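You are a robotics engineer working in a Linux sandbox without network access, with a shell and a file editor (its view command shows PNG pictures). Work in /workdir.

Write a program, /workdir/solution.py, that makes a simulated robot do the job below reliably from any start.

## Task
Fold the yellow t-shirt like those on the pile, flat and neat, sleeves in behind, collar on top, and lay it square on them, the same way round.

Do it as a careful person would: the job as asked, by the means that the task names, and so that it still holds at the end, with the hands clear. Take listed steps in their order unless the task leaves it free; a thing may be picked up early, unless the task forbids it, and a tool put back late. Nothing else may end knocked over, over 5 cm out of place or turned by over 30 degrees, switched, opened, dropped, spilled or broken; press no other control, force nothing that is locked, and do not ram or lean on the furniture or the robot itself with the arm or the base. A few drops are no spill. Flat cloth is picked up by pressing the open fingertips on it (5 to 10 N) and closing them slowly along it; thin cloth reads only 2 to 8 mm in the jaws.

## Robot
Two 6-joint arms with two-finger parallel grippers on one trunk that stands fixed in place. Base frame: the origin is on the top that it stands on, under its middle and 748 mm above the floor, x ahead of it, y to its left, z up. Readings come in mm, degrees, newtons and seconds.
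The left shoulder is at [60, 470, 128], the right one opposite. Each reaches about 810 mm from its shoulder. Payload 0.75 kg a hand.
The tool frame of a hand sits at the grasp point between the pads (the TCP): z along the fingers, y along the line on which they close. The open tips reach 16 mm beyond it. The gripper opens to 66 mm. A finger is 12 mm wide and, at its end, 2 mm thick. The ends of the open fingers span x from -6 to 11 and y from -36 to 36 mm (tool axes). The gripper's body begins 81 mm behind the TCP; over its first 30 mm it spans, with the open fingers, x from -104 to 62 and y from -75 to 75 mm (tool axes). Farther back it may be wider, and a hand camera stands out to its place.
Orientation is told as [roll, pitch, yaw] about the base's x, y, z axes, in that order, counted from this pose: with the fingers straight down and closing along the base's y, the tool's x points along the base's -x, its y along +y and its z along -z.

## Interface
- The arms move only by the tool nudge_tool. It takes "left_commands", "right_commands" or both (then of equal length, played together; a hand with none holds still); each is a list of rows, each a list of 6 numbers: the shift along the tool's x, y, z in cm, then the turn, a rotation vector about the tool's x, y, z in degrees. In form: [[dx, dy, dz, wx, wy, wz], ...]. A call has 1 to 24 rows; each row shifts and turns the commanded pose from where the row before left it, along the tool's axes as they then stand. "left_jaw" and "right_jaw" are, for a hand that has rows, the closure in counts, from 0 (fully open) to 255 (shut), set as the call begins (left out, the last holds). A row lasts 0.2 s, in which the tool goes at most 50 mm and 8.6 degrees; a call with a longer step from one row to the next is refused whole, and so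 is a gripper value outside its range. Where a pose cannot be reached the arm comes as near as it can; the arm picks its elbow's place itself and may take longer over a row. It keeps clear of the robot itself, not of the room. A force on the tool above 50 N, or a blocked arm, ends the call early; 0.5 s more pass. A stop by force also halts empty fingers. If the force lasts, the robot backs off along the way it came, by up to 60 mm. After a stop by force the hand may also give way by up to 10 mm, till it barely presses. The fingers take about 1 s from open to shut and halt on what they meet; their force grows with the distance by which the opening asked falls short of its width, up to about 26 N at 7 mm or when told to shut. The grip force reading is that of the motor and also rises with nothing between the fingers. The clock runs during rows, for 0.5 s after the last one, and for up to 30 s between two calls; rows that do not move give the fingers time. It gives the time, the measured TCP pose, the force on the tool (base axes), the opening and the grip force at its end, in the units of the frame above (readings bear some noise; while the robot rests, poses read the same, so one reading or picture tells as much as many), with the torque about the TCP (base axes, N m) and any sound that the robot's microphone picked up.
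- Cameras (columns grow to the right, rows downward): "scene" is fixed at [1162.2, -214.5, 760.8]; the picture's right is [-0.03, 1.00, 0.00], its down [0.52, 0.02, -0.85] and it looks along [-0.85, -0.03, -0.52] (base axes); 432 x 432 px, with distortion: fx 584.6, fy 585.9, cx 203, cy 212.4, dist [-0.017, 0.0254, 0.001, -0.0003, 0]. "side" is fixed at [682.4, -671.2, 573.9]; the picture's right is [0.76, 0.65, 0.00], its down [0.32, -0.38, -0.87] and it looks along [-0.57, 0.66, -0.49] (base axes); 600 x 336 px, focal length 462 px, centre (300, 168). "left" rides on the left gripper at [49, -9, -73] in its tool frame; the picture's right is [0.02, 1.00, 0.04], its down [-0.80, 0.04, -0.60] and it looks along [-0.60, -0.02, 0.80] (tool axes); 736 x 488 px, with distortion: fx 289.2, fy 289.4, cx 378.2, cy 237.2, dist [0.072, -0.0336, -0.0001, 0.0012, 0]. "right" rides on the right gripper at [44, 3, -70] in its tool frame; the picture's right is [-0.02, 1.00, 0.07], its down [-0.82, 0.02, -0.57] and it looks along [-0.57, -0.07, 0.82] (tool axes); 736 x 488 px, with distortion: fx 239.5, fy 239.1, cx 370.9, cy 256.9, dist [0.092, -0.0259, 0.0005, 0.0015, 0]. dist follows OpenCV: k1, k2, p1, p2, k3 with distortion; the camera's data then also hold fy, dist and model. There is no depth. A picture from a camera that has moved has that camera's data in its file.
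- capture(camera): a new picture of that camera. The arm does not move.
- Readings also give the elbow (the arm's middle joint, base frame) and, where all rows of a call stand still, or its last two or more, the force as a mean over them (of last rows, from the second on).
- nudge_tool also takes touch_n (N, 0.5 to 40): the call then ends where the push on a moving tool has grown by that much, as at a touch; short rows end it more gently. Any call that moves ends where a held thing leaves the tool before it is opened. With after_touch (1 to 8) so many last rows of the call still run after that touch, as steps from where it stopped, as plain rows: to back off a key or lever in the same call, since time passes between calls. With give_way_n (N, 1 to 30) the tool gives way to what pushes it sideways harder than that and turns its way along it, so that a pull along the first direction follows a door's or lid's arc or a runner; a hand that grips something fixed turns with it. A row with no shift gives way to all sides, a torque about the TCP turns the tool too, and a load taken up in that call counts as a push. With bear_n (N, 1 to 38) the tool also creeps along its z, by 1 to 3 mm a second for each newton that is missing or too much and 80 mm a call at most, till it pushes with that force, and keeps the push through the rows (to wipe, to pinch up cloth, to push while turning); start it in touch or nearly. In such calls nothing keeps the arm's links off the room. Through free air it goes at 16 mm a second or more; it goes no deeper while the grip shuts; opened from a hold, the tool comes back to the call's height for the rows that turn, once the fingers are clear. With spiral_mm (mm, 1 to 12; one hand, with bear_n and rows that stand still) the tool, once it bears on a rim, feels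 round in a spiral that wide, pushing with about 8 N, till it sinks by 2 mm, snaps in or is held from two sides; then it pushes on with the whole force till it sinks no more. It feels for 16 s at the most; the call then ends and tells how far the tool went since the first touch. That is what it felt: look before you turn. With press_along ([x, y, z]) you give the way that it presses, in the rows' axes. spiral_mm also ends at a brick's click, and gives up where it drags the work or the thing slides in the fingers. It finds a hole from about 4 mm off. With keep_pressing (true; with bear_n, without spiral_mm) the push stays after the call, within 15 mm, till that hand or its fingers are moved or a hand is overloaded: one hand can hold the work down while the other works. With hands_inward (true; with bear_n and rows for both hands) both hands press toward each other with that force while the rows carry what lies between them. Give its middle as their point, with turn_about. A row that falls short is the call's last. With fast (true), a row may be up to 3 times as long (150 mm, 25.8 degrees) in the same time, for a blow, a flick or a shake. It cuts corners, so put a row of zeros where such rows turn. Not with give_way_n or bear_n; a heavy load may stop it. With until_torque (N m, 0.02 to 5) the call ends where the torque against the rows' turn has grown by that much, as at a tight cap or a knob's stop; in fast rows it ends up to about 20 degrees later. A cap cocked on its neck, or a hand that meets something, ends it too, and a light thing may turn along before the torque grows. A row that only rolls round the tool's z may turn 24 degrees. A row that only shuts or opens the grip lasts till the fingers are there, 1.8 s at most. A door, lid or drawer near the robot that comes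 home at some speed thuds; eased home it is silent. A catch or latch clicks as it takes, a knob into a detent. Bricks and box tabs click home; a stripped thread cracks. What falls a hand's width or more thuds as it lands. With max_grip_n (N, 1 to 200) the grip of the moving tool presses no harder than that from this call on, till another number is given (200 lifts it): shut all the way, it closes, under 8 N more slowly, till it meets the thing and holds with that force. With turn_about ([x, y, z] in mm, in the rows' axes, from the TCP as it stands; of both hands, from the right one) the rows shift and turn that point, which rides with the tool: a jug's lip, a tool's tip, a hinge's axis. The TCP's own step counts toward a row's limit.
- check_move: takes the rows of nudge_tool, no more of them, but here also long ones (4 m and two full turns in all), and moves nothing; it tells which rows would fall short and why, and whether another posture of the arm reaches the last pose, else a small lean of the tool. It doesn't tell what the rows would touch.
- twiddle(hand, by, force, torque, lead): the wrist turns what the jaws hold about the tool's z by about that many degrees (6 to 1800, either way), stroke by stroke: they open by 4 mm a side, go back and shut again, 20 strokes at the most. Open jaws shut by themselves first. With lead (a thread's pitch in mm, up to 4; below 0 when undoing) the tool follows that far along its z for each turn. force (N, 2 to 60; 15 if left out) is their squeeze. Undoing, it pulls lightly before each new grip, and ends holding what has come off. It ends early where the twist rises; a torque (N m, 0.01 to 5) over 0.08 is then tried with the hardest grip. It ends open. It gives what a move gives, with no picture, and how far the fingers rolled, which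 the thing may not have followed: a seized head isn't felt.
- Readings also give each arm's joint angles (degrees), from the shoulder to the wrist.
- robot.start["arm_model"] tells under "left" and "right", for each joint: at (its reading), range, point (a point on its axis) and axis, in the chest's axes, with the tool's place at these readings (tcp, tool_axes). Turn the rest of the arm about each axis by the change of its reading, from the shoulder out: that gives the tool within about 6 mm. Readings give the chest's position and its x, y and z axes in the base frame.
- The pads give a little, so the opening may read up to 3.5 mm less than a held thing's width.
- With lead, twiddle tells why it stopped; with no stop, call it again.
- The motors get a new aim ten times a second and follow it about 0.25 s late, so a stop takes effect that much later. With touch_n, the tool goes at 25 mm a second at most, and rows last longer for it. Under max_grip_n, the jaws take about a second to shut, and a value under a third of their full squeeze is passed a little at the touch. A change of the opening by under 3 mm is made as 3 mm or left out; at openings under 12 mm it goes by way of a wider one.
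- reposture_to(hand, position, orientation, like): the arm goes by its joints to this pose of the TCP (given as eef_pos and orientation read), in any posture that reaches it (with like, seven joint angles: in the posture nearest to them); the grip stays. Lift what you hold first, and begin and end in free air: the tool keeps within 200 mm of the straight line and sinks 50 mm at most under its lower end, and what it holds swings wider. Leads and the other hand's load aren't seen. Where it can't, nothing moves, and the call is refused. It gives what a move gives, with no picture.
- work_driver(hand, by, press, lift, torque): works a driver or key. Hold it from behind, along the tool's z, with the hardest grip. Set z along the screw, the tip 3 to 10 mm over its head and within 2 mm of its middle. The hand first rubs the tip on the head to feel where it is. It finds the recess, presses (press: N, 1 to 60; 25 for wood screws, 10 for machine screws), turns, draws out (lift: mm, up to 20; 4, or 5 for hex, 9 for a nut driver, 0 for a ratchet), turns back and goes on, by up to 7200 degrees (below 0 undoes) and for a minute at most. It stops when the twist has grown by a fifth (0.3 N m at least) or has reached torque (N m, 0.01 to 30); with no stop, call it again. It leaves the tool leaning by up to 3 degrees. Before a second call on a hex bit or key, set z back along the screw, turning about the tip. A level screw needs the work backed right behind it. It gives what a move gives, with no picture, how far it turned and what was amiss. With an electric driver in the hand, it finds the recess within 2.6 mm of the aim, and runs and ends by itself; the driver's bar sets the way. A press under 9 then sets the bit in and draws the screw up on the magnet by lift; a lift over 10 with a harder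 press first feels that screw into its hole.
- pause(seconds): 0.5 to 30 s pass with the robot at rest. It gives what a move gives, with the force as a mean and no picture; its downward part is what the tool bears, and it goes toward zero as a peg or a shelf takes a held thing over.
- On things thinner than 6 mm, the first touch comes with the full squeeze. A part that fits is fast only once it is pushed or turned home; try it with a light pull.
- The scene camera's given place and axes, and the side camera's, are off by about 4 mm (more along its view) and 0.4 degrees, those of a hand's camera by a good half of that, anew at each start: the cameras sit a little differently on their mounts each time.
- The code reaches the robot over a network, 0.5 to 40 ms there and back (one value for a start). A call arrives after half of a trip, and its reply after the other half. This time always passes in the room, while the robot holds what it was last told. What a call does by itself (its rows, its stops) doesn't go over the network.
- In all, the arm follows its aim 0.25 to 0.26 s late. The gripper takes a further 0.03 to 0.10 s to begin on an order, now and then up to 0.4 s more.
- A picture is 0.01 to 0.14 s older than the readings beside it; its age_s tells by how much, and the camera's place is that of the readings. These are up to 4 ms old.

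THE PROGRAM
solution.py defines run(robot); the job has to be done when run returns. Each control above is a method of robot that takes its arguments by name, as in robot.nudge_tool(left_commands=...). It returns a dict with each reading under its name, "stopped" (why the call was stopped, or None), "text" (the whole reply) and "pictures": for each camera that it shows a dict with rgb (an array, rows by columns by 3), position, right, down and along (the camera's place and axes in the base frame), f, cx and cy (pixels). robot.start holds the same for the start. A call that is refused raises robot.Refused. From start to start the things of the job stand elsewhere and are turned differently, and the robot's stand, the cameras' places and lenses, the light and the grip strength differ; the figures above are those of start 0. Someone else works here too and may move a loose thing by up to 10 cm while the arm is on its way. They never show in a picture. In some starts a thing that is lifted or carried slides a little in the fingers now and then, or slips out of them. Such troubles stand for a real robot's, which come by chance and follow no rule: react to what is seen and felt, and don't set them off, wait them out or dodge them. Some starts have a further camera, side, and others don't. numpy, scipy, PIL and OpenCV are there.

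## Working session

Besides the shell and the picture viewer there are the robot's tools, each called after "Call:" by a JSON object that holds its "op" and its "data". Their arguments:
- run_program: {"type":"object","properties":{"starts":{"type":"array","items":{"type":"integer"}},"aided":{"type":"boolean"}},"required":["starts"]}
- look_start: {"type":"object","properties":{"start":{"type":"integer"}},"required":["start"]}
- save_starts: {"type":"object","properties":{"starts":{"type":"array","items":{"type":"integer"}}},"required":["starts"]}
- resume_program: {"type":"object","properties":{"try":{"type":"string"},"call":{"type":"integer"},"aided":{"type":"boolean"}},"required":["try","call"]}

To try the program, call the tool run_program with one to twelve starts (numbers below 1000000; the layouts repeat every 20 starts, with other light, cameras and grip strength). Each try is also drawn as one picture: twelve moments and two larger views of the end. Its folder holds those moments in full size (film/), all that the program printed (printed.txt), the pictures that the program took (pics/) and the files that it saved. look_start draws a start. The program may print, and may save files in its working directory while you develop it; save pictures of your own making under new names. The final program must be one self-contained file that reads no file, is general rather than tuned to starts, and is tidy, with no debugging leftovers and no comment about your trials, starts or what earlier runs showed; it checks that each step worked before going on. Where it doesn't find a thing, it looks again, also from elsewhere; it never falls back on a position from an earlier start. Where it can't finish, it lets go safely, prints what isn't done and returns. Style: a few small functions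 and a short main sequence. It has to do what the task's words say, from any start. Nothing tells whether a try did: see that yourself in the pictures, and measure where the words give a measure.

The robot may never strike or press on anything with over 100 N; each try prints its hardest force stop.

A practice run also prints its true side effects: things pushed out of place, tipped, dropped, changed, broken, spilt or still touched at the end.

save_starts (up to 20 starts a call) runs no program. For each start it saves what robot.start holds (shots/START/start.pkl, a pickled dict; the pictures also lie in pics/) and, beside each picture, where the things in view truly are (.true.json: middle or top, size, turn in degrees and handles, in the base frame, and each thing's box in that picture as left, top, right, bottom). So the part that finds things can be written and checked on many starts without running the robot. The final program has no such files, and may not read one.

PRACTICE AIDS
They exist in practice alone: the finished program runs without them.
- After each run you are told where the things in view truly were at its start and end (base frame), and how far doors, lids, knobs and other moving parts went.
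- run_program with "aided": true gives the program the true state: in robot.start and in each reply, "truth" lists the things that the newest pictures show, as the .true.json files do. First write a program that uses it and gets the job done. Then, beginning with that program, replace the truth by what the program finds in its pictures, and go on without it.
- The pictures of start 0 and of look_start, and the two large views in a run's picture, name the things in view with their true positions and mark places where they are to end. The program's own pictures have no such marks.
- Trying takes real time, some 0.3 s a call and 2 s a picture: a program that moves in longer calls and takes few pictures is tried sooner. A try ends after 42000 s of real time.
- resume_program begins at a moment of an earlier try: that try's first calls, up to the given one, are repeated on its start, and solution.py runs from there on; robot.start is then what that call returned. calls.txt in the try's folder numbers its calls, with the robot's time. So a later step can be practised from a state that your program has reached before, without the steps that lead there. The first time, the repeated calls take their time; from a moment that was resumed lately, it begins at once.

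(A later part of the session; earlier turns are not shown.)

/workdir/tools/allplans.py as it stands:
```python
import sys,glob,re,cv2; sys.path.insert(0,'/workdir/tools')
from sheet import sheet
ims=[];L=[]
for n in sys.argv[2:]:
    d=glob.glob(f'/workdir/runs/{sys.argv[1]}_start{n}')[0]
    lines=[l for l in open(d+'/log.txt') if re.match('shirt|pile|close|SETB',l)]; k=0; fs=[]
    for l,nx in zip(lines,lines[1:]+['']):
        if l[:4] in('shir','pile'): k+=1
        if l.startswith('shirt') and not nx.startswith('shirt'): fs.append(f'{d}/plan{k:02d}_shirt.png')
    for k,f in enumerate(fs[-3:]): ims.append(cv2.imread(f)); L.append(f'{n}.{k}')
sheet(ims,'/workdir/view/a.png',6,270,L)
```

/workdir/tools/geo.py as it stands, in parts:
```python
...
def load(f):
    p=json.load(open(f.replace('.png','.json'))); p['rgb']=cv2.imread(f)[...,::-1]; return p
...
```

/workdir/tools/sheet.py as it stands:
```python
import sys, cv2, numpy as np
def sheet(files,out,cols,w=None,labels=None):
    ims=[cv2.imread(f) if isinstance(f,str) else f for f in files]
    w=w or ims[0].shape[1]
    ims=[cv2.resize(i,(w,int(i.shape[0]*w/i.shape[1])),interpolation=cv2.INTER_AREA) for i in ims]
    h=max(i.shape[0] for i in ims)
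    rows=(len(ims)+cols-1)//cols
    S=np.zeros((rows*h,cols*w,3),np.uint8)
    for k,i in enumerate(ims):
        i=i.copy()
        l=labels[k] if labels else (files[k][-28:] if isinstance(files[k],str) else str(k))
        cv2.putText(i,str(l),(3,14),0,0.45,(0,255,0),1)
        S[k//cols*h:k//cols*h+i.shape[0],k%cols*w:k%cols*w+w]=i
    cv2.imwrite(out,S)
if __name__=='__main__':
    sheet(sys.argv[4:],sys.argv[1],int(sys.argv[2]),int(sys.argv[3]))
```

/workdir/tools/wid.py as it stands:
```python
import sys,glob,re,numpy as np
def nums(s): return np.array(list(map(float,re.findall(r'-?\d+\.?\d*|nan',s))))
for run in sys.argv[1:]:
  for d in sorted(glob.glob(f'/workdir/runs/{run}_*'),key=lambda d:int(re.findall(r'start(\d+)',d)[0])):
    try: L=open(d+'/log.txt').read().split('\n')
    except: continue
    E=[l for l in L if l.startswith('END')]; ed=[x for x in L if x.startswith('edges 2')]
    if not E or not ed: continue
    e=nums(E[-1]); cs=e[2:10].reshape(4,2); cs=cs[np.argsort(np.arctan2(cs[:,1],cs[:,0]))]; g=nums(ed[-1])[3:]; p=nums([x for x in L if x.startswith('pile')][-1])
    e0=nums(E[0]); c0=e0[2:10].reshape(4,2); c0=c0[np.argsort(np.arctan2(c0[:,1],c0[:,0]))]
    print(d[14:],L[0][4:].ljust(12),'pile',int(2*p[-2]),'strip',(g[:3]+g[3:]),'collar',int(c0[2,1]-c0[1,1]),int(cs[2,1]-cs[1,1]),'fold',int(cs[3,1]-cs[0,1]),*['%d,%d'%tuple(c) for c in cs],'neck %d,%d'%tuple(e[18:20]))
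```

Call:
{"op": "run_program", "data": {"starts": [308,328,318,338,313,333,310,330,301,319,315,300], "aided": true}}

```text
start 308: the program ran to its end; ended at 346 s after 153 calls; force stops 0; side effects: none; picture: runs/022_start308/film.png
truly, at the start (base frame, mm): yellow t-shirt middle [348.0, -135.0, -5.0], its own corners (two of the hem, then the upper outer ends) [[98.0, -148.0, -6.0], [291.0, -372.0, -6.0], [576.0, -231.0, -6.0], [280.0, -76.0, 6.0]], the middle of its top edge [480.0, -8.0, -6.0], 94% lying open; folded yellow t-shirt middle [154.0, 187.0, 43.0], turned 118.0 degrees; folded yellow t-shirt middle [156.0, 183.0, 22.0], turned 119.0 degrees; folded yellow t-shirt middle [159.0, 192.0, 2.0], turned 117.0 degrees
truly, at the end (base frame, mm): yellow t-shirt middle [162.0, 198.0, 66.0], its own corners (two of the hem, then the upper outer ends) [[96.0, 101.0, 58.0], [79.0, 213.0, 62.0], [140.0, 150.0, 67.0], [135.0, 180.0, 60.0]], the middle of its top edge [74.0, 159.0, 56.0], 27% lying open; folded yellow t-shirt middle [159.0, 189.0, 43.0], turned 121.0 degrees; folded yellow t-shirt middle [156.0, 184.0, 22.0], turned 119.0 degrees; folded yellow t-shirt middle [159.0, 192.0, 2.0], turned 117.0 degrees

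start 328: the program ran to its end; ended at 350 s after 156 calls; force stops 0; side effects: none; picture: runs/022_start328/film.png
truly, at the start (base frame, mm): yellow t-shirt middle [348.0, -135.0, -5.0], its own corners (two of the hem, then the upper outer ends) [[98.0, -148.0, -6.0], [291.0, -372.0, -6.0], [576.0, -232.0, -6.0], [280.0, -76.0, 6.0]], the middle of its top edge [480.0, -8.0, -6.0], 94% lying open; folded yellow t-shirt middle [154.0, 187.0, 43.0], turned 118.0 degrees; folded yellow t-shirt middle [156.0, 183.0, 22.0], turned 119.0 degrees; folded yellow t-shirt middle [159.0, 192.0, 2.0], turned 117.0 degrees
truly, at the end (base frame, mm): yellow t-shirt middle [159.0, 197.0, 64.0], its own corners (two of the hem, then the upper outer ends) [[101.0, 140.0, 62.0], [58.0, 221.0, 62.0], [113.0, 187.0, 64.0], [102.0, 172.0, 59.0]], the middle of its top edge [74.0, 153.0, 56.0], 30% lying open; folded yellow t-shirt middle [160.0, 191.0, 43.0], turned 120.0 degrees; folded yellow t-shirt middle [162.0, 187.0, 22.0], turned 121.0 degrees; folded yellow t-shirt middle [164.0, 196.0, 2.0], turned 119.0 degrees

start 318: the program ran to its end; ended at 330 s after 147 calls; force stops 0; side effects: none; picture: runs/022_start318/film.png
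truly, at the start (base frame, mm): yellow t-shirt middle [342.0, -121.0, -7.0], its own corners (two of the hem, then the upper outer ends) [[90.0, -127.0, -8.0], [281.0, -360.0, -8.0], [567.0, -223.0, -8.0], [298.0, -45.0, 7.0]], the middle of its top edge [474.0, 2.0, -8.0], 96% lying open; folded yellow t-shirt middle [162.0, 217.0, 41.0], turned 132.0 degrees; folded yellow t-shirt middle [166.0, 212.0, 21.0], turned 133.0 degrees; folded yellow t-shirt middle [165.0, 221.0, 0.0], turned 131.0 degrees
truly, at the end (base frame, mm): yellow t-shirt middle [171.0, 224.0, 64.0], its own corners (two of the hem, then the upper outer ends) [[142.0, 92.0, 53.0], [98.0, 238.0, 56.0], [118.0, 196.0, 66.0], [160.0, 228.0, 65.0]], the middle of its top edge [98.0, 154.0, 54.0], 30% lying open; folded yellow t-shirt middle [162.0, 217.0, 41.0], turned 132.0 degrees; folded yellow t-shirt middle [166.0, 212.0, 21.0], turned 133.0 degrees; folded yellow t-shirt middle [165.0, 221.0, 0.0], turned 131.0 degrees

start 338: the program ran to its end; ended at 335 s after 154 calls; force stops 0; side effects: none; picture: runs/022_start338/film.png
truly, at the start (base frame, mm): yellow t-shirt middle [342.0, -121.0, -7.0], its own corners (two of the hem, then the upper outer ends) [[90.0, -127.0, -8.0], [281.0, -360.0, -8.0], [567.0, -223.0, -8.0], [298.0, -45.0, 7.0]], the middle of its top edge [474.0, 2.0, -8.0], 96% lying open; folded yellow t-shirt middle [162.0, 217.0, 41.0], turned 132.0 degrees; folded yellow t-shirt middle [166.0, 212.0, 21.0], turned 133.0 degrees; folded yellow t-shirt middle [165.0, 221.0, 0.0], turned 131.0 degrees
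truly, at the end (base frame, mm): yellow t-shirt middle [168.0, 244.0, 65.0], its own corners (two of the hem, then the upper outer ends) [[171.0, 119.0, 65.0], [84.0, 230.0, 58.0], [144.0, 199.0, 65.0], [154.0, 243.0, 58.0]], the middle of its top edge [87.0, 176.0, 54.0], 30% lying open; folded yellow t-shirt middle [162.0, 237.0, 41.0], turned 133.0 degrees; folded yellow t-shirt middle [166.0, 230.0, 21.0], turned 134.0 degrees; folded yellow t-shirt middle [164.0, 240.0, 0.0], turned 131.0 degrees

start 313: the program ran to its end; ended at 307 s after 136 calls; force stops 0; side effects: none; picture: runs/022_start313/film.png
truly, at the start (base frame, mm): yellow t-shirt middle [338.0, -126.0, -6.0], its own corners (two of the hem, then the upper outer ends) [[83.0, -143.0, -6.0], [271.0, -233.0, 1.0], [558.0, -250.0, -7.0], [272.0, 111.0, -6.0]], the middle of its top edge [477.0, -20.0, -7.0], 96% lying open; folded yellow t-shirt middle [100.0, 198.0, 42.0], turned 108.0 degrees; folded yellow t-shirt middle [103.0, 195.0, 21.0], turned 109.0 degrees; folded yellow t-shirt middle [106.0, 203.0, 1.0], turned 107.0 degrees
truly, at the end (base frame, mm): yellow t-shirt middle [113.0, 211.0, 65.0], its own corners (two of the hem, then the upper outer ends) [[27.0, 176.0, 60.0], [35.0, 241.0, 62.0], [102.0, 163.0, 67.0], [58.0, 225.0, 70.0]], the middle of its top edge [20.0, 170.0, 61.0], 28% lying open; folded yellow t-shirt middle [99.0, 206.0, 42.0], turned 109.0 degrees; folded yellow t-shirt middle [102.0, 203.0, 21.0], turned 110.0 degrees; folded yellow t-shirt middle [105.0, 211.0, 1.0], turned 107.0 degrees

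start 333: the program ran to its end; ended at 296 s after 131 calls; force stops 0; side effects: none; picture: runs/022_start333/film.png
truly, at the start (base frame, mm): yellow t-shirt middle [338.0, -126.0, -6.0], its own corners (two of the hem, then the upper outer ends) [[83.0, -143.0, -6.0], [271.0, -233.0, 1.0], [558.0, -250.0, -7.0], [272.0, 112.0, -6.0]], the middle of its top edge [477.0, -20.0, -7.0], 96% lying open; folded yellow t-shirt middle [100.0, 198.0, 42.0], turned 108.0 degrees; folded yellow t-shirt middle [103.0, 195.0, 21.0], turned 109.0 degrees; folded yellow t-shirt middle [106.0, 203.0, 1.0], turned 107.0 degrees
truly, at the end (base frame, mm): yellow t-shirt middle [118.0, 205.0, 65.0], its own corners (two of the hem, then the upper outer ends) [[42.0, 126.0, 65.0], [25.0, 250.0, 72.0], [93.0, 168.0, 63.0], [75.0, 199.0, 62.0]], the middle of its top edge [20.0, 182.0, 60.0], 31% lying open; folded yellow t-shirt middle [100.0, 198.0, 42.0], turned 108.0 degrees; folded yellow t-shirt middle [103.0, 195.0, 21.0], turned 109.0 degrees; folded yellow t-shirt middle [106.0, 203.0, 1.0], turned 107.0 degrees

start 310: the program ran to its end; ended at 311 s after 139 calls; force stops 0; side effects: none; picture: runs/022_start310/film.png
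truly, at the start (base frame, mm): yellow t-shirt middle [246.0, -187.0, -5.0], its own corners (two of the hem, then the upper outer ends) [[123.0, -175.0, 16.0], [41.0, -335.0, -5.0], [348.0, -411.0, -7.0], [339.0, 48.0, -6.0]], the middle of its top edge [424.0, -180.0, -7.0], 97% lying open; folded yellow t-shirt middle [263.0, 188.0, 42.0], turned 58.0 degrees; folded yellow t-shirt middle [265.0, 183.0, 22.0], turned 59.0 degrees; folded yellow t-shirt middle [273.0, 183.0, 1.0], turned 56.0 degrees
truly, at the end (base frame, mm): yellow t-shirt middle [267.0, 189.0, 65.0], its own corners (two of the hem, then the upper outer ends) [[172.0, 200.0, 57.0], [235.0, 261.0, 68.0], [220.0, 237.0, 63.0], [237.0, 234.0, 59.0]], the middle of its top edge [182.0, 234.0, 58.0], 28% lying open; folded yellow t-shirt middle [262.0, 189.0, 42.0], turned 58.0 degrees; folded yellow t-shirt middle [264.0, 184.0, 22.0], turned 59.0 degrees; folded yellow t-shirt middle [273.0, 185.0, 1.0], turned 56.0 degrees

start 330: the program ran to its end; ended at 319 s after 146 calls; force stops 0; side effects: none; picture: runs/022_start330/film.png
truly, at the start (base frame, mm): yellow t-shirt middle [246.0, -187.0, -5.0], its own corners (two of the hem, then the upper outer ends) [[123.0, -175.0, 16.0], [41.0, -335.0, -5.0], [348.0, -411.0, -7.0], [339.0, 48.0, -6.0]], the middle of its top edge [424.0, -180.0, -7.0], 97% lying open; folded yellow t-shirt middle [263.0, 188.0, 42.0], turned 58.0 degrees; folded yellow t-shirt middle [265.0, 183.0, 22.0], turned 59.0 degrees; folded yellow t-shirt middle [273.0, 183.0, 1.0], turned 56.0 degrees
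truly, at the end (base frame, mm): yellow t-shirt middle [265.0, 188.0, 66.0], its own corners (two of the hem, then the upper outer ends) [[165.0, 196.0, 60.0], [230.0, 258.0, 60.0], [215.0, 251.0, 62.0], [214.0, 205.0, 62.0]], the middle of its top edge [175.0, 230.0, 56.0], 30% lying open; folded yellow t-shirt middle [259.0, 192.0, 42.0], turned 59.0 degrees; folded yellow t-shirt middle [265.0, 183.0, 22.0], turned 59.0 degrees; folded yellow t-shirt middle [273.0, 183.0, 1.0], turned 56.0 degrees

start 301: the program ran to its end; ended at 312 s after 137 calls; force stops 0; side effects: none; picture: runs/022_start301/film.png
truly, at the start (base frame, mm): yellow t-shirt middle [353.0, -143.0, -6.0], its own corners (two of the hem, then the upper outer ends) [[99.0, -159.0, -7.0], [292.0, -390.0, -6.0], [578.0, -255.0, -5.0], [282.0, 98.0, -5.0]], the middle of its top edge [491.0, -27.0, -7.0], 100% lying open; folded yellow t-shirt middle [168.0, 196.0, 42.0], turned 132.0 degrees; folded yellow t-shirt middle [171.0, 190.0, 22.0], turned 133.0 degrees; folded yellow t-shirt middle [170.0, 200.0, 1.0], turned 131.0 degrees
truly, at the end (base frame, mm): yellow t-shirt middle [176.0, 204.0, 64.0], its own corners (two of the hem, then the upper outer ends) [[143.0, 83.0, 60.0], [85.0, 226.0, 64.0], [141.0, 154.0, 64.0], [148.0, 198.0, 61.0]], the middle of its top edge [113.0, 134.0, 55.0], 28% lying open; folded yellow t-shirt middle [168.0, 196.0, 42.0], turned 132.0 degrees; folded yellow t-shirt middle [171.0, 190.0, 22.0], turned 133.0 degrees; folded yellow t-shirt middle [170.0, 200.0, 1.0], turned 131.0 degrees

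start 319: the program ran to its end; ended at 296 s after 133 calls; force stops 0; side effects: none; picture: runs/022_start319/film.png
truly, at the start (base frame, mm): yellow t-shirt middle [439.0, -103.0, 2.0], its own corners (two of the hem, then the upper outer ends) [[241.0, 56.0, 1.0], [232.0, -245.0, 1.0], [520.0, -334.0, 3.0], [552.0, 122.0, 2.0]], the middle of its top edge [617.0, -113.0, 1.0], 100% lying open; folded yellow t-shirt middle [427.0, 272.0, 50.0], turned 81.0 degrees; folded yellow t-shirt middle [425.0, 267.0, 30.0], turned 82.0 degrees; folded yellow t-shirt middle [432.0, 272.0, 9.0], turned 80.0 degrees
truly, at the end (base frame, mm): yellow t-shirt middle [438.0, 262.0, 74.0], its own corners (two of the hem, then the upper outer ends) [[358.0, 226.0, 68.0], [382.0, 328.0, 62.0], [393.0, 247.0, 79.0], [390.0, 256.0, 65.0]], the middle of its top edge [336.0, 264.0, 62.0], 27% lying open; price stand middle [197.0, 441.0, 55.0], turned 92.0 degrees; folded yellow t-shirt middle [427.0, 272.0, 50.0], turned 81.0 degrees; folded yellow t-shirt middle [425.0, 267.0, 30.0], turned 82.0 degrees; folded yellow t-shirt middle [432.0, 272.0, 9.0], turned 80.0 degrees

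start 315: the program ran to its end; ended at 308 s after 139 calls; force stops 0; side effects: none; picture: runs/022_start315/film.png
truly, at the start (base frame, mm): yellow t-shirt middle [334.0, -138.0, -6.0], its own corners (two of the hem, then the upper outer ends) [[92.0, -151.0, -8.0], [278.0, -386.0, -7.0], [356.0, -171.0, 6.0], [285.0, 101.0, -7.0]], the middle of its top edge [487.0, -35.0, -8.0], 92% lying open; folded yellow t-shirt middle [140.0, 198.0, 41.0], turned 131.0 degrees; folded yellow t-shirt middle [145.0, 192.0, 21.0], turned 133.0 degrees; folded yellow t-shirt middle [143.0, 201.0, 1.0], turned 130.0 degrees
truly, at the end (base frame, mm): yellow t-shirt middle [144.0, 211.0, 62.0], its own corners (two of the hem, then the upper outer ends) [[108.0, 120.0, 60.0], [29.0, 242.0, 55.0], [127.0, 164.0, 57.0], [144.0, 164.0, 60.0]], the middle of its top edge [70.0, 139.0, 53.0], 33% lying open; folded yellow t-shirt middle [141.0, 198.0, 41.0], turned 131.0 degrees; folded yellow t-shirt middle [145.0, 192.0, 21.0], turned 133.0 degrees; folded yellow t-shirt middle [143.0, 201.0, 1.0], turned 130.0 degrees

start 300: the program ran to its end; ended at 301 s after 127 calls; force stops 0; side effects: none; picture: runs/022_start300/film.png
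truly, at the start (base frame, mm): yellow t-shirt middle [254.0, -188.0, -5.0], its own corners (two of the hem, then the upper outer ends) [[56.0, -33.0, -7.0], [45.0, -334.0, -6.0], [375.0, -382.0, -7.0], [368.0, 31.0, -6.0]], the middle of its top edge [427.0, -204.0, -4.0], 99% lying open; folded yellow t-shirt middle [339.0, 184.0, 42.0], turned 88.0 degrees; folded yellow t-shirt middle [338.0, 179.0, 22.0], turned 89.0 degrees; folded yellow t-shirt middle [343.0, 185.0, 1.0], turned 86.0 degrees
truly, at the end (base frame, mm): yellow t-shirt middle [340.0, 188.0, 66.0], its own corners (two of the hem, then the upper outer ends) [[276.0, 162.0, 62.0], [281.0, 242.0, 54.0], [288.0, 171.0, 68.0], [298.0, 192.0, 59.0]], the middle of its top edge [234.0, 175.0, 53.0], 29% lying open; folded yellow t-shirt middle [336.0, 191.0, 42.0], turned 91.0 degrees; folded yellow t-shirt middle [329.0, 184.0, 22.0], turned 90.0 degrees; folded yellow t-shirt middle [334.0, 192.0, 1.0], turned 87.0 degrees
```

```bash
cd /workdir; ls runs | tail -26 | tr '\n' ' '; echo; grep -c against_sag src/*.py; python3 tools/skew.py 022; python3 tools/wid.py 022; python3 tools/rep.py 022 end; cat runs/022_*/printed.txt | head -20
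```

```text
019_start215 019_start218 020_start180 020_start184 020_start186 020_start188 020_start193 020_start199 020_start210 020_start221 020_start228 020_start233 020_start235 020_start238 022_start300 022_start301 022_start308 022_start310 022_start313 022_start315 022_start318 022_start319 022_start328 022_start330 022_start333 022_start338 
src/dbg.py:0
src/exp.py:0
src/head.py:0
src/motion.py:1
src/opts.py:0
src/shapes.py:0
src/task.py:1
src/vision.py:0
0 022_300 lean   15 gap  96 | hang neck    4 hem   -5 dz  -7 du  -0 | pinch dalong  -5 du   4 | end neck 102,  14 hem  -12 (264,-1) [79.5 81.5 83.5] [83.5 79.5 87.5]
1 022_301 lean  -22 gap  93 | hang neck    8 hem    0 dz  -7 du  -1 | pinch dalong  -3 du   5 | end neck  82,   9 hem   -6 (261,3) [84.5 79.5 84.5] [83.5 79.5 83.5]
8 022_308 lean   15 gap 102 | hang neck  -11 hem  -11 dz  -1 du  -1 | pinch dalong  -8 du   4 | end neck  88, -18 hem  -10 (262,-2) [85.5 84.5 83.5] [79.5 82.5 81.5]
8 022_328 lean    8 gap  96 | hang neck  -12 hem  -28 dz  -1 du  -2 | pinch dalong  -9 du   4 | end neck  93, -10 hem  -31 (264,1) [86.5 80.5 83.5] [81.5 81.5 80.5]
10 022_310 lean   45 gap  83 | hang neck  -11 hem  -15 dz -16 du  -2 | pinch dalong  -8 du   2 | end neck  92,   4 hem   -4 (262,-2) [80.5 77.5 81.5] [74.5 79.5 78.5]
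10 022_330 lean   45 gap  96 | hang neck  -25 hem   -0 dz -20 du  -1 | pinch dalong  -7 du   0 | end neck  92,  11 hem    2 (262,-6) [83.5 82.5 83.5] [88.5 78.5 83.5]
13 022_313 lean   45 gap  83 | hang neck   -3 hem  -12 dz -18 du  -2 | pinch dalong  -6 du   5 | end neck  86,   8 hem  -24 (262,1) [88.5 80.5 78.5] [84.5 79.5 77.5]
13 022_333 lean   45 gap 104 | hang neck    6 hem   -4 dz  -1 du  -1 | pinch dalong  -8 du   4 | end neck  81, -10 hem  -11 (263,-1) [84.5 82.5 84.5] [91.5 83.5 85.5]
15 022_315 lean  -15 gap 123 | hang neck    4 hem  -22 dz  -3 du  -2 | pinch dalong  -7 du   3 | end neck  92,  -2 hem  -35 (263,-0) [82.5 91.5 94.5] [107.5  91.5  84.5]
18 022_318 lean  -30 gap 117 | hang neck   15 hem   13 dz  -3 du  -2 | pinch dalong -10 du   3 | end neck  90,   4 hem   11 (264,3) [94.5 87.5 82.5] [91.5 90.5 81.5]
18 022_338 lean  -30 gap 102 | hang neck    4 hem    7 dz  -2 du  -2 | pinch dalong  -7 du   3 | end neck  96,  -7 hem   22 (263,0) [85.5 83.5 85.5] [85.5 84.5 82.5]
19 022_319 lean  -52 gap  99 | hang neck  -10 hem   -5 dz -14 du  -1 | pinch dalong -10 du   3 | end neck  89,  22 hem    4 (260,-2) [83.5 79.5 79.5] [83.5 78.5 78.5]
022_start300              pile 163 strip [163. 161. 171.] collar 166 168 fold 157 -78,-80 100,-68 86,100 -87,77 neck 102,14
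022_start301 gv10         pile 162 strip [168. 159. 168.] collar 181 180 fold 155 -94,-67 59,-102 89,78 -86,88 neck 82,9
022_start308 gv10         pile 161 strip [165. 167. 165.] collar 157 144 fold 158 -105,-69 76,-90 99,54 -72,89 neck 88,-18
022_start310 gv10         pile 162 strip [155. 157. 160.] collar 175 178 fold 155 -98,-72 81,-84 77,94 -85,83 neck 92,4
022_start313 gv10         pile 162 strip [173. 160. 156.] collar 156 161 fold 152 -106,-70 90,-64 68,97 -89,82 neck 86,8
022_start315              pile 163 strip [190. 183. 179.] collar 192 189 fold 177 -97,-92 77,-101 78,88 -89,85 neck 92,-2
022_start318 gv10         pile 163 strip [186. 178. 164.] collar 178 190 fold 176 -98,-82 55,-110 99,80 -77,94 neck 90,4
022_start319              pile 162 strip [167. 158. 158.] collar 163 163 fold 148 -89,-73 91,-53 59,110 -100,75 neck 89,22
022_start328              pile 162 strip [168. 162. 164.] collar 210 210 fold 165 -91,-81 58,-115 91,95 -72,84 neck 93,-10
022_start330              pile 161 strip [172. 161. 167.] collar 186 156 fold 152 -93,-72 78,-94 100,62 -86,80 neck 92,11
022_start333              pile 160 strip [176. 166. 170.] collar 193 194 fold 171 -103,-84 63,-100 69,94 -93,87 neck 81,-10
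022_start338              pile 163 strip [171. 168. 168.] collar 168 173 fold 153 -92,-72 86,-94 91,79 -79,81 neck 96,-7
```

View /workdir/view/b.png

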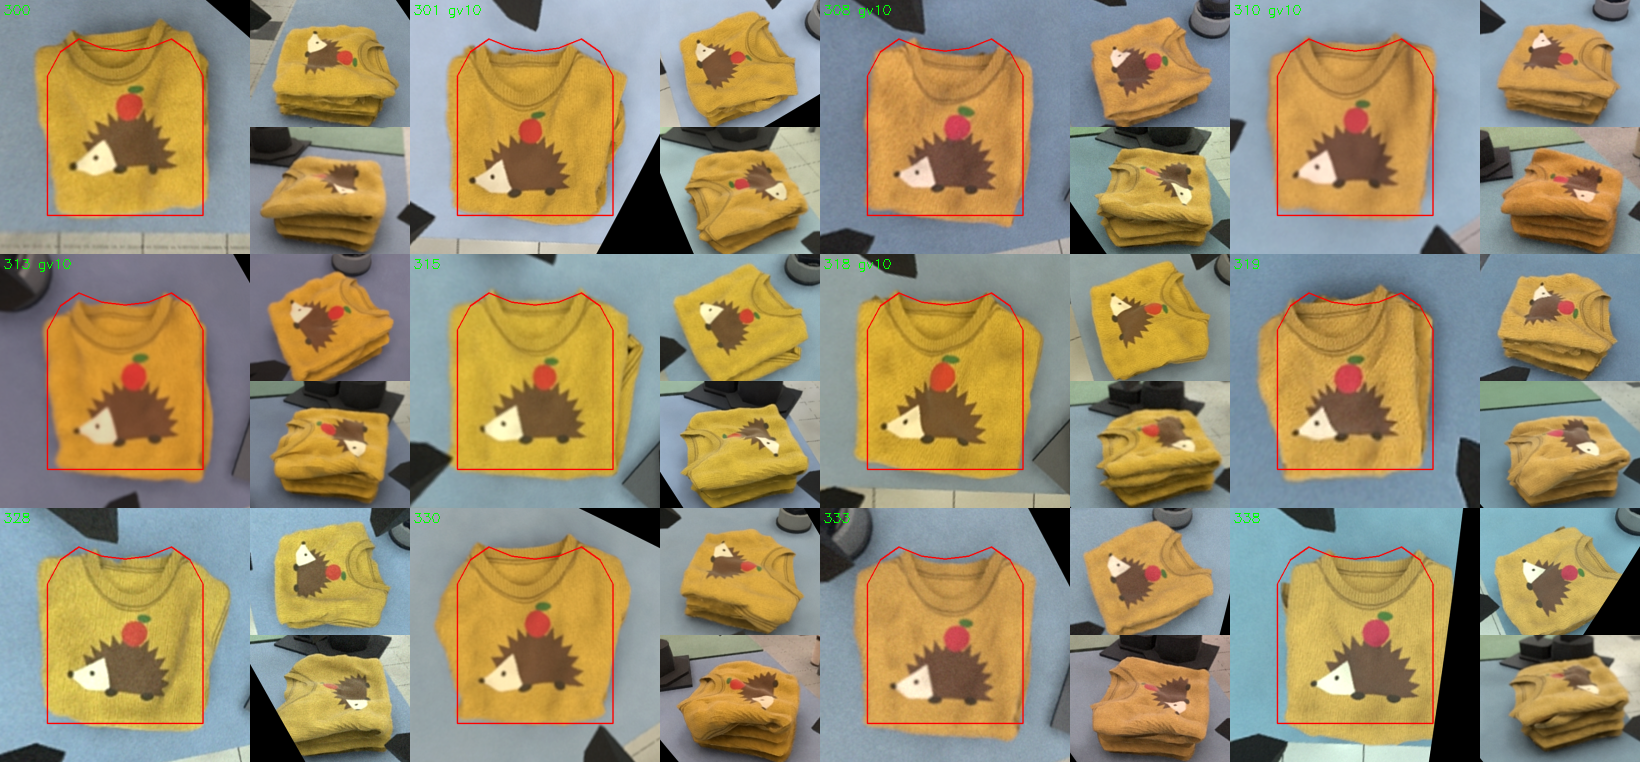

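```bash
cd /workdir && for d in runs/022_*; do echo $d $(grep ^END $d/log.txt | sed 's/.*pile//') $(grep -c SETB $d/log.txt) $(grep ^print $d/log.txt); done; for s in 338 300; do tac runs/022_start$s/log.txt | awk '/^strip/{print; exit} {print}' | tac | grep -vE 'leans|^gaps|^print' | tail -n +9 | head -24 | cut -c1-170 | sed 's/  */ /g'; done
```

```text
runs/022_start300 (8,-6) 18 (-3,1) 14 0 print (25,-2) 30.0 -39.5 24.5
runs/022_start301 (2,-5) 16 (2,-5) 12 0 print (-3,12) 22.0 -54.5 15.5
runs/022_start308 (4,3) 17 (4,3) 13 0 print (-0,-4) 24.0 -16.5 13.5
runs/022_start310 (2,2) 18 (0,2) 13 0 print (9,7) 26.0 -13.5 14.5
runs/022_start313 (-0,-3) 18 (1,5) 13 0 print (2,-5) 30.0 -12.5 11.5
runs/022_start315 (2,-1) 13 (2,-1) 11 0 print (3,-1) 25.0 1.50 31.5
runs/022_start318 (-2,1) 19 (-2,1) 13 0 print (6,6) 25.0 -9.5 21.5
runs/022_start319 (1,-4) 17 (1,-4) 14 0 print (9,8) 26.0 -12.5 24.5
runs/022_start328 (5,3) 14 (5,3) 11 0 print (3,1) 22.0 -11.5 31.5
runs/022_start330 (2,2) 19 (-4,3) 14 0 print (12,2) 26.0 -34.5 26.5
runs/022_start333 (-1,-2) 15 (-1,-2) 13 0 print (-5,-2) 27.0 -9.5 18.5
runs/022_start338 (4,-2) 20 (11,15) 14 0 print (2,-12) 35.0 -16.5 24.5
[840] t257.8 l [ 222 -118 -21] e [ 0 -5 19] 2 Fz 12.8 w 64.5 | r [ 314 -141 -8] e [2 2 7] 1 Fz 12.6 w 63.2 | 
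[921] t261.5 l [ 222 -118 -21] e [ 4 -6 19] 2 Fz 10.5 w 6.7 | r [ 314 -141 -8] e [2 2 7] 1 Fz 15.4 w 7.3 | 
[1026] t266.8 l [191 -11 262] e [ 3 -1 -5] 1 Fz -0.1 w 6.3 | r [287 -49 262] e [ -1 4 -10] 1 Fz 1.7 w 6.7 | 
[1085] t269.9 l [ 66 195 212] e [0 1 2] 1 Fz 1.3 w 6.3 | r [134 119 212] e [-3 1 0] 1 Fz 2.0 w 6.7 | 
 T {own_corners:[[132.0 111.0 52.0] [78.0 194.0 52.0] [95.0 142.0 111.0] [118.0 177.0 134.0]] neck:[72.0 126.0 56.0] top_z:233.0}
[1159] t273.1 l [182 300 75] e [-1 -3 4] 2 Fz 3.0 w 6.1 | r [250 224 75] e [-6 -1 -2] 1 Fz 4.0 w 6.5 | 
 T {own_corners:[[188.0 114.0 78.0] [100.0 216.0 74.0] [154.0 188.0 83.0] [166.0 230.0 59.0]] neck:[110.0 170.0 63.0] top_z:99.0}
[1196] t274.4 l [182 300 78] e [ 1 -3 2] 1 Fz 0.5 w 37.8 | r [250 224 103] e [ 0 -1 -18] 2 Fz -1.9 w 37.6 | 
[1221] t276.1 l [135 310 145] e [ 1 2 -1] 1 Fz -2.3 w 38.0 | r [267 180 172] e [ 1 0 -26] 2 Fz -2.2 w 37.6 | 
[1224] t281.5 l [162 250 273] e [-2 4 -2] 0 Fz -2.6 w 65.9 | r [ 399 -440 270] e [ 3 1 -4] 1 Fz 1.2 w 65.5 | 
[1225] t283.0 l [196 239 305] e [-2 2 0] 0 Fz -3.0 w 65.9 | r [ 330 -520 280] e [ 2 2 -2] 1 Fz 2.5 w 65.5 | 
END {centre:[(-11,-1)] corners:[(84,-88) (84,80) (-76,77) (-79,-78)] own_corners:[(70,92) (60,-44) (42,15) (0,-7)] neck:[(87,-2)]} 49 0.26 pile (4,-2) 20
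[1230] t287.8 l [127 212 104] e [ 0 -1 4] 1 Fz 1.6 w 65.9 | r [ 330 -520 280] e [ 2 2 -2] 1 Fz 1.6 w 65.5 | 
[1289] t293.2 l [159 209 104] e [ 0 -3 0] 0 Fz 0.0 w 65.9 | 
[1337] t298.5 l [194 219 104] e [-3 3 -5] 0 Fz -2.3 w 65.9 | 
[1372] t303.8 l [233 254 79] e [-4 4 -5] 1 Fz -2.3 w 65.9 | 
[1377] t304.7 l [233 254 104] e [-3 3 -5] 1 Fz -2.9 w 65.9 | 
[1381] t310.1 l [191 308 334] e [ 0 2 -3] 1 Fz -3.0 w 65.9 | r [ 330 -520 280] e [ 2 2 -3] 1 Fz 0.5 w 65.5 | 
[1381] t310.8 l [191 308 334] e [ 0 2 -3] 1 Fz -2.7 w 65.9 | r [ 330 -520 280] e [ 2 2 -3] 1 Fz 1.9 w 65.5 | 
[1384] t313.6 l [196 239 305] e [-2 3 0] 1 Fz -3.2 w 65.9 | r [ 330 -520 280] e [ 2 2 -3] 1 Fz 1.7 w 65.5 | 
[1387] t318.2 l [136 190 304] e [-1 3 1] 1 Fz -2.9 w 65.9 | r [ 330 -520 280] e [ 2 2 -3] 1 Fz 1.5 w 65.5 | 
END {centre:[(-9,-1)] corners:[(86,-94) (91,79) (-79,81) (-92,-72)] own_corners:[(74,92) (62,-48) (39,16) (2,-10)] neck:[(96,-7)]} 39 0.30 pile (11,15) 14
[1391] t323.0 l [155 240 309] e [0 0 0] 0 Fz 3.1 w 65.9 | r [ 330 -520 280] e [ 2 2 -3] 1 Fz 1.7 w 65.5 | 
[1394] t325.9 l [164 326 285] e [0 2 1] 1 Fz 2.9 w 65.9 | r [ 330 -520 280] e [ 2 2 -3] 1 Fz 1.6 w 65.5 | 
[988] t229.9 l [234 2 265] e [ 0 -2 -3] 1 Fz 0.9 w 7.6 | r [314 -50 265] e [-2 -1 -2] 1 Fz -2.1 w 7.0 | 
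[1048] t233.4 l [252 237 215] e [-2 1 5] 1 Fz 2.1 w 7.6 | r [249 141 215] e [-1 0 -2] 1 Fz 0.3 w 6.8 | 
 T {own_corners:[[276.0 159.0 54.0] [267.0 228.0 54.0] [239.0 174.0 108.0] [254.0 190.0 88.0]] neck:[237.0 185.0 52.0] top_z:236.0}
[1116] t236.6 l [414 233 78] e [-5 -4 2] 1 Fz 1.0 w 7.6 | r [412 137 78] e [ 0 -1 -2] 1 Fz 1.5 w 6.8 | 
 T {own_corners:[[288.0 156.0 64.0] [295.0 232.0 57.0] [303.0 166.0 73.0] [309.0 185.0 61.0]] neck:[255.0 170.0 54.0] top_z:99.0}
[1145] t237.9 l [414 233 87] e [-3 -3 -7] 1 Fz -2.3 w 38.6 | r [412 137 104] e [ 0 -3 -23] 2 Fz -1.5 w 37.8 | 
[1162] t239.7 l [420 277 161] e [-1 -1 -8] 2 Fz -2.6 w 38.6 | r [415 93 177] e [ 2 0 -26] 2 Fz -1.9 w 37.8 | 
[1165] t244.7 l [292 241 341] e [ 0 1 -6] 1 Fz -1.7 w 65.6 | r [ 330 -520 280] e [ 3 1 -2] 1 Fz 1.8 w 65.6 | 
END {centre:[(-4,4)] corners:[(96,-67) (85,99) (-72,86) (-84,-67)] own_corners:[(60,28) (53,-49) (46,19) (39,-1)] neck:[(94,13)]} 46 0.27 pile (8,-6) 18
[1170] t249.5 l [308 211 107] e [2 0 6] 1 Fz 0.9 w 65.6 | r [ 330 -520 280] e [ 3 1 -2] 1 Fz 1.7 w 65.6 | 
[1233] t254.8 l [329 186 107] e [-2 2 -6] 1 Fz -1.4 w 65.6 | 
[1286] t260.2 l [362 170 107] e [ -3 2 -10] 1 Fz -1.9 w 65.6 | 
[1331] t265.5 l [414 168 81] e [ -2 1 -11] 1 Fz -1.8 w 65.6 | 
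[1340] t266.4 l [414 168 107] e [ -2 1 -12] 2 Fz -1.6 w 65.6 | 
[1343] t271.8 l [362 263 304] e [ 2 0 -6] 1 Fz -0.6 w 65.6 | r [ 330 -520 280] e [ 3 1 -2] 1 Fz 1.1 w 65.6 | 
[1344] t273.6 l [344 281 336] e [ 3 0 -5] 1 Fz 0.5 w 65.6 | r [ 330 -520 280] e [ 3 1 -2] 1 Fz 2.3 w 65.6 | 
[1348] t278.0 l [292 241 341] e [ 3 1 -6] 1 Fz -2.1 w 65.6 | r [ 330 -520 280] e [ 3 1 -2] 1 Fz 0.7 w 65.6 | 
[1352] t282.6 l [234 154 328] e [-1 2 1] 0 Fz -3.7 w 65.6 | r [ 330 -520 280] e [ 3 1 -2] 1 Fz 1.8 w 65.6 | 
END {centre:[(-4,3)] corners:[(100,-68) (86,100) (-87,77) (-78,-80)] own_corners:[(60,28) (54,-52) (48,19) (38,-2)] neck:[(102,14)]} 34 0.29 pile (-3,1) 14
[1357] t287.5 l [296 237 344] e [ 1 -1 -5] 1 Fz 0.5 w 65.6 | r [ 330 -520 280] e [ 3 1 -2] 1 Fz 1.4 w 65.6 | 
[1360] t291.9 l [345 370 232] e [ 2 1 -2] 1 Fz 1.1 w 65.6 | r [ 330 -520 280] e [ 3 1 -2] 1 Fz 2.9 w 65.6 | 
[1364] t296.6 l [330 430 280] e [ 0 2 -6] 2 Fz -1.1 w 65.6 | r [404 2 210] e [ 2 -4 -2] 1 Fz -0.9 w 65.6 | 
[1369] t301.2 l [330 430 280] e [ 0 2 -6] 2 Fz -1.7 w 65.6 | r [ 330 -520 280] e [ 1 0 -3] 1 Fz 1.9 w 65.6 | 
```

```bash
cd /workdir && cat > tools/pats.py <<'E'
import sys,glob,re,json,numpy as np
def nums(s): return np.array(list(map(float,re.findall(r'-?\d+\.?\d*|nan',s))))
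rows=[]
for run in sys.argv[1:]:
  for d in glob.glob(f'/workdir/runs/{run}_*'):
    try: L=open(d+'/log.txt').read().split('\n')
    except: continue
    E=[nums(l) for l in L if l.startswith('END')]
    if len(E)<2: continue
    n=int(d.split('start')[1]); top=max(t['centre'][2] for f in glob.glob(f'/workdir/shots/{n%20}/pics/*.true.json') for t in json.load(open(f))['things'] if 'folded' in t['name'])+10
    p=nums([x for x in L if x.startswith('pile')][-1])
    rows.append((p[-3]-top,d[14:],L[0][4:].ljust(12),'moved %.0f'%np.hypot(*(E[1]-E[0])[22:24]),'top',E[0][20],E[1][20],'mean',E[0][24],E[1][24]))
for r in sorted(rows): print('%.0f'%r[0],*r[1:])
E
python3 tools/pats.py 018 019 020 022
```

```text
-12 019_start181              moved 0 top 46.0 32.0 mean 17.0 12.0
-7 019_start198              moved 5 top 40.0 29.0 mean 15.0 12.0
-7 022_start338              moved 18 top 49.0 39.0 mean 20.0 14.0
-7 019_start213 sp28         moved 0 top 42.0 33.0 mean 15.0 11.0
-6 020_start233 sp38         moved 0 top 42.0 32.0 mean 14.0 11.0
-6 022_start318 gv10         moved 0 top 45.0 31.0 mean 19.0 13.0
-5 020_start221 sp38         moved 12 top 38.0 32.0 mean 17.0 13.0
-5 022_start300              moved 13 top 46.0 34.0 mean 18.0 14.0
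-5 020_start199              moved 0 top 46.0 36.0 mean 15.0 12.0
-5 020_start238 sp38         moved 0 top 39.0 28.0 mean 16.0 12.0
-5 022_start301 gv10         moved 0 top 41.0 35.0 mean 16.0 12.0
-5 022_start328              moved 0 top 46.0 39.0 mean 14.0 11.0
-5 020_start228              moved 0 top 45.0 31.0 mean 15.0 12.0
-5 022_start308 gv10         moved 0 top 43.0 39.0 mean 17.0 13.0
-5 022_start310 gv10         moved 2 top 51.0 42.0 mean 18.0 13.0
-3 022_start313 gv10         moved 8 top 46.0 32.0 mean 18.0 13.0
-3 020_start193              moved 0 top 40.0 32.0 mean 16.0 12.0
-2 020_start184              moved 0 top 38.0 33.0 mean 16.0 12.0
-2 020_start180              moved 0 top 41.0 31.0 mean 16.0 12.0
-2 020_start235 sp38         moved 0 top 35.0 31.0 mean 17.0 13.0
-2 022_start319              moved 0 top 41.0 34.0 mean 17.0 14.0
-2 019_start218 sp28         moved 0 top 45.0 42.0 mean 14.0 12.0
-2 020_start188 sp38         moved 0 top 47.0 34.0 mean 15.0 11.0
-2 019_start193              moved 0 top 51.0 38.0 mean 18.0 14.0
-2 022_start330              moved 6 top 48.0 38.0 mean 19.0 14.0
-1 022_start315              moved 0 top 32.0 28.0 mean 13.0 11.0
-1 019_start195              moved 1 top 41.0 26.0 mean 16.0 12.0
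-1 019_start201 op240        moved 0 top 40.0 32.0 mean 16.0 12.0
-0 019_start188              moved 0 top 56.0 44.0 mean 18.0 14.0
1 019_start182              moved 0 top 35.0 28.0 mean 16.0 13.0
1 019_start215 sp28         moved 1 top 43.0 33.0 mean 15.0 13.0
1 020_start186              moved 1 top 41.0 31.0 mean 17.0 13.0
2 019_start190              moved 0 top 44.0 32.0 mean 17.0 13.0
2 019_start208 sp28 op244   moved 0 top 38.0 27.0 mean 15.0 12.0
3 022_start333              moved 0 top 43.0 37.0 mean 15.0 13.0
3 020_start210              moved 0 top 39.0 32.0 mean 16.0 13.0
```

```bash
cd /workdir && for d in runs/01[4-9]_* runs/02*; do l=$(grep ^landing $d/log.txt 2>/dev/null| tail -1); case "$l" in *" 0"|"") ;; *) echo $d $l $(grep ^END $d/log.txt | tail -1 | sed 's/own_c.*neck/neck/' | cut -c5-110);; esac; done | awk 'NF>0' | grep -vE "37.5 (45|37|30|22|15|7|0)" | tail -22; python3 tools/allplans.py 022 315 318 328
```

```text
runs/014_start121 landing 37.5 -22.5 (25,0) 135.0 {centre:[(-14,-5)] corners:[(75,-85) (79,92) (-76,94) (-87,-88)] neck:[(94,-2)]} 45 0.32 pile (1,-4) 16
runs/014_start123 landing 37.5 -37.5 (28,0) 150.0 {centre:[(-14,-7)] corners:[(95,-73) (78,79) (-93,69) (-97,-76)] neck:[(91,-13)]} 51 0.27 pile (4,-5) 15
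runs/014_start125 landing 37.5 -60.0 (35,2) 217.6 {centre:[(-45,-5)] corners:[(77,-79) (56,84) (-132,69) (-121,-86)] neck:[(71,-6)]} 38 0.30 pile (4,-6) 12
runs/014_start132 landing 37.5 -45.0 (29,0) 157.5 {centre:[(-28,-7)] corners:[(72,-82) (64,86) (-97,77) (-117,-74)] neck:[(75,-7)]} 53 0.27 pile (4,-3) 19
runs/014_start135 landing 37.5 -15.0 (23,0) 127.5 {centre:[(-12,-4)] corners:[(93,-84) (67,100) (-78,87) (-94,-85)] neck:[(92,-10)]} 38 0.30 pile (1,-0) 14
runs/014_start136 landing 37.5 -15.0 (23,0) 127.5 {centre:[(-14,-5)] corners:[(83,-93) (65,102) (-87,76) (-99,-88)] neck:[(91,-10)]} 40 0.32 pile (-2,1) 13
runs/014_start138 landing 37.5 -30.0 (26,0) 142.5 {centre:[(-8,-6)] corners:[(93,72) (-78,77) (-89,-83) (86,-95)] neck:[(95,-21)]} 40 0.29 pile (-2,1) 14
runs/014_start139 landing 45.0 -52.5 (43,8) 396.4 {centre:[(-30,-2)] corners:[(66,86) (-106,85) (-111,-61) (74,-73)] neck:[(79,-5)]} 54 0.28 pile (3,-6) 16
runs/015_start143 landing 37.5 -30.0 (26,0) 142.5 {centre:[(-18,-11)] corners:[(75,-69) (43,100) (-108,72) (-91,-95)] neck:[(80,3)]} 60 0.28 pile (3,-5) 17
runs/015_start145 landing 37.5 -60.0 (35,2) 234.5 {centre:[(-25,-8)] corners:[(76,-91) (62,86) (-103,75) (-116,-81)] neck:[(79,-7)]} 43 0.29 pile (1,-6) 13
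runs/015_start159 landing 45.0 -60.0 (47,10) 420.7 {centre:[(-1,19)] corners:[(110,-54) (63,108) (-93,71) (-53,-86)] neck:[(109,30)]} 39 0.30 pile (0,-3) 11
runs/015_start256 landing 37.5 -7.5 (22,0) 120.0 {centre:[(-8,-8)] corners:[(84,-99) (79,89) (-79,80) (-91,-84)] neck:[(97,-11)]} 43 0.29 pile (-1,1) 15
runs/016_start165 landing 37.5 -60.0 (32,0) 3 {centre:[(-11,-6)] corners:[(93,-80) (72,88) (-95,77) (-92,-90)] neck:[(92,-7)]} 38 0.29 pile (1,-6) 12
runs/016_start179 landing 37.5 -60.0 (32,0) 12 {centre:[(-13,-0)] corners:[(87,-83) (56,108) (-103,69) (-91,-87)] neck:[(87,9)]} 35 0.30 pile (-0,-3) 12
runs/020_start199 landing 45.0 -52.5 (31,0) 15 {centre:[(-10,4)] corners:[(83,-65) (58,99) (-102,64) (-81,-71)] neck:[(84,18)]} 36 0.26 pile (0,-3) 12
runs/022_start319 landing 45.0 -52.5 (31,0) 15 {centre:[(-12,8)] corners:[(91,-53) (59,110) (-100,75) (-89,-73)] neck:[(89,22)]} 34 0.27 pile (1,-4) 14
```

View /workdir/view/a.png

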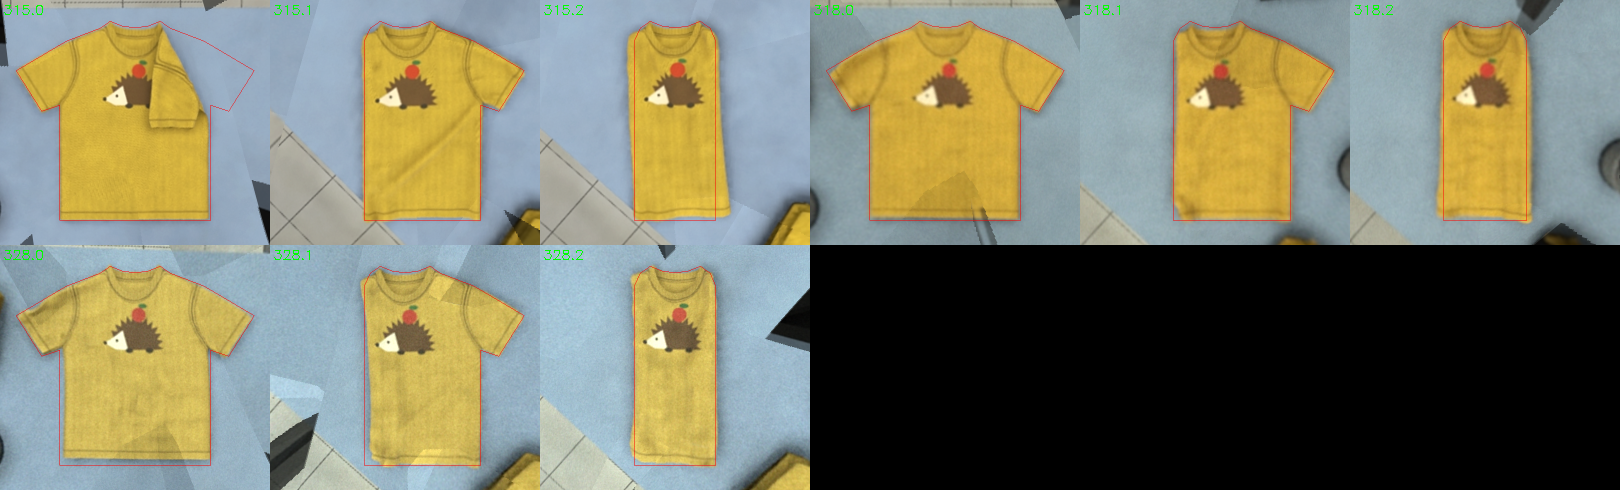

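```bash
cd /workdir && for d in runs/022_start{308,328,318,338,301,315,313,333,300,319} runs/020_start{188,228,238}; do echo $d; grep leans $d/log.txt | tail -2 | sed 's/, /,/g; s/leans//'; done
```

```text
runs/022_start308
left  [[0 37 0] [0 52 -22] [0 52 -37] [0 52 -30] [0 52 -7] [0 52 0] [0 52 0] [0 52 0] [0 45 15] [0 30 0]] strain 0.00
right  [[0 37 0] [0 52 0] [0 52 -22] [0 52 -30] [0 52 -22] [0 52 0] [0 52 0] [0 52 0] [0 52 7] [0 52 7]] strain 0.00
runs/022_start328
left  [[0 37 0] [0 52 -22] [0 52 -37] [0 52 -30] [0 52 -7] [0 52 0] [0 52 0] [0 52 7] [0 52 30] [0 30 7]] strain 0.00
right  [[0 37 0] [0 52 -7] [0 52 -30] [0 52 -37] [0 52 -30] [0 52 -7] [0 52 0] [0 52 0] [0 52 0] [0 52 0]] strain 0.00
runs/022_start318
left  [[0 37 0] [-7 45 -22] [-7 45 -37] [0 45 -30] [0 52 -15] [0 52 7] [0 52 7] [0 52 22] [7 45 37]] strain 0.00
right  [[0 45 0] [0 52 0] [0 52 -22] [0 52 -22] [0 52 -15] [0 52 -15] [0 52 -15] [0 52 -15] [0 52 -22]] strain 0.00
runs/022_start338
left  [[0 45 -7] [0 45 -30] [0 45 -37] [0 45 -22] [0 52 -7] [0 52 7] [0 52 7] [0 52 22] [0 45 45]] strain 0.00
right  [[0 45 0] [0 52 0] [0 52 -15] [0 52 -15] [0 52 -15] [0 52 -15] [0 52 -15] [0 52 -15] [0 52 -30]] strain 0.00
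runs/022_start301
left  [[0 37 0] [0 52 -22] [0 52 -45] [0 52 -30] [0 52 -7] [0 52 0] [0 52 7] [0 52 7] [0 52 15] [0 45 30]] strain 0.00
right  [[0 37 0] [0 52 0] [0 52 -15] [0 52 -22] [0 52 -22] [0 52 -15] [0 52 -15] [0 52 -15] [0 52 -15] [0 52 -22]] strain 0.00
runs/022_start315
left  [[0 37 0] [0 52 -15] [0 52 -30] [0 52 -15] [0 52 0] [0 52 0] [0 52 7] [0 52 7] [0 52 15] [0 45 30]] strain 0.00
right  [[0 37 0] [0 52 -15] [0 52 -37] [0 52 -45] [0 52 -37] [0 52 -15] [0 52 -15] [0 52 -15] [0 52 -15] [0 52 -15]] strain 0.00
runs/022_start313
left  [[0 45 0] [0 52 -22] [0 52 -37] [0 52 -15] [0 52 0] [0 52 0] [0 52 0] [0 52 7] [7 52 22] [0 22 -7]] strain 0.00
right  [[0 45 0] [0 52 -22] [0 45 -30] [0 45 -30] [0 52 -22] [0 52 0] [0 52 15] [0 52 30] [0 52 30] [0 52 37]] strain 0.00
runs/022_start333
left  [[0 45 -7] [0 52 -30] [0 52 -45] [0 52 -22] [0 52 0] [0 52 0] [0 52 0] [0 52 7] [0 37 22] [0 22 -15]] strain 0.00
right  [[0 45 -7] [0 45 -15] [0 45 -37] [0 45 -37] [0 52 -22] [0 52 0] [0 52 22] [0 52 37] [0 52 37] [0 52 37]] strain 0.00
runs/022_start300
left  [[0 45 -15] [0 45 -37] [0 45 -30] [0 52 -7] [0 52 -7] [0 52 -7] [0 52 -7] [0 52 -7] [0 52 -7]] strain 0.00
right  [[0 45 0] [0 52 -7] [0 52 -15] [0 52 -15] [0 52 0] [0 52 0] [0 52 0] [0 52 7] [0 52 7]] strain 0.00
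runs/022_start319
left  [[0 45 0] [0 52 -15] [0 52 -30] [0 52 -22] [0 60 -7] [0 60 7] [0 60 15] [0 60 15] [0 60 30] [0 60 30]] strain 0.00
right  [[0 45 0] [0 60 -22] [0 52 -37] [0 60 -45] [0 60 -30] [0 60 -22] [0 60 -22] [0 60 -37] [0 60 -37] [0 60 -45]] strain 0.00
runs/020_start188
left  [[0 37 0] [0 52 -15] [0 52 -30] [0 52 -22] [0 52 0] [0 52 0] [0 52 0] [0 52 0] [0 52 22] [7 37 15]] strain 0.00
right  [[0 37 0] [0 52 0] [0 52 -15] [0 52 -22] [0 52 -22] [0 52 0] [0 52 0] [0 52 0] [0 52 0] [0 52 0]] strain 0.00
runs/020_start228
left  [[0 37 0] [0 52 -15] [0 52 -30] [0 52 -22] [0 52 0] [0 52 0] [0 52 0] [0 52 0] [0 52 22] [7 37 15]] strain 0.00
right  [[0 37 0] [0 52 0] [0 52 -7] [0 52 -15] [0 52 -15] [0 52 0] [0 52 0] [0 52 0] [0 52 0] [0 52 0]] strain 0.00
runs/020_start238
left  [[0 45 0] [0 45 -22] [0 45 -37] [0 52 -15] [0 52 0] [0 52 7] [0 52 7] [0 52 22] [7 52 37]] strain 0.00
right  [[0 45 0] [0 52 0] [0 52 -15] [0 52 -15] [0 52 -15] [0 52 -15] [0 52 -15] [0 52 -15] [0 52 -30]] strain 0.00
```

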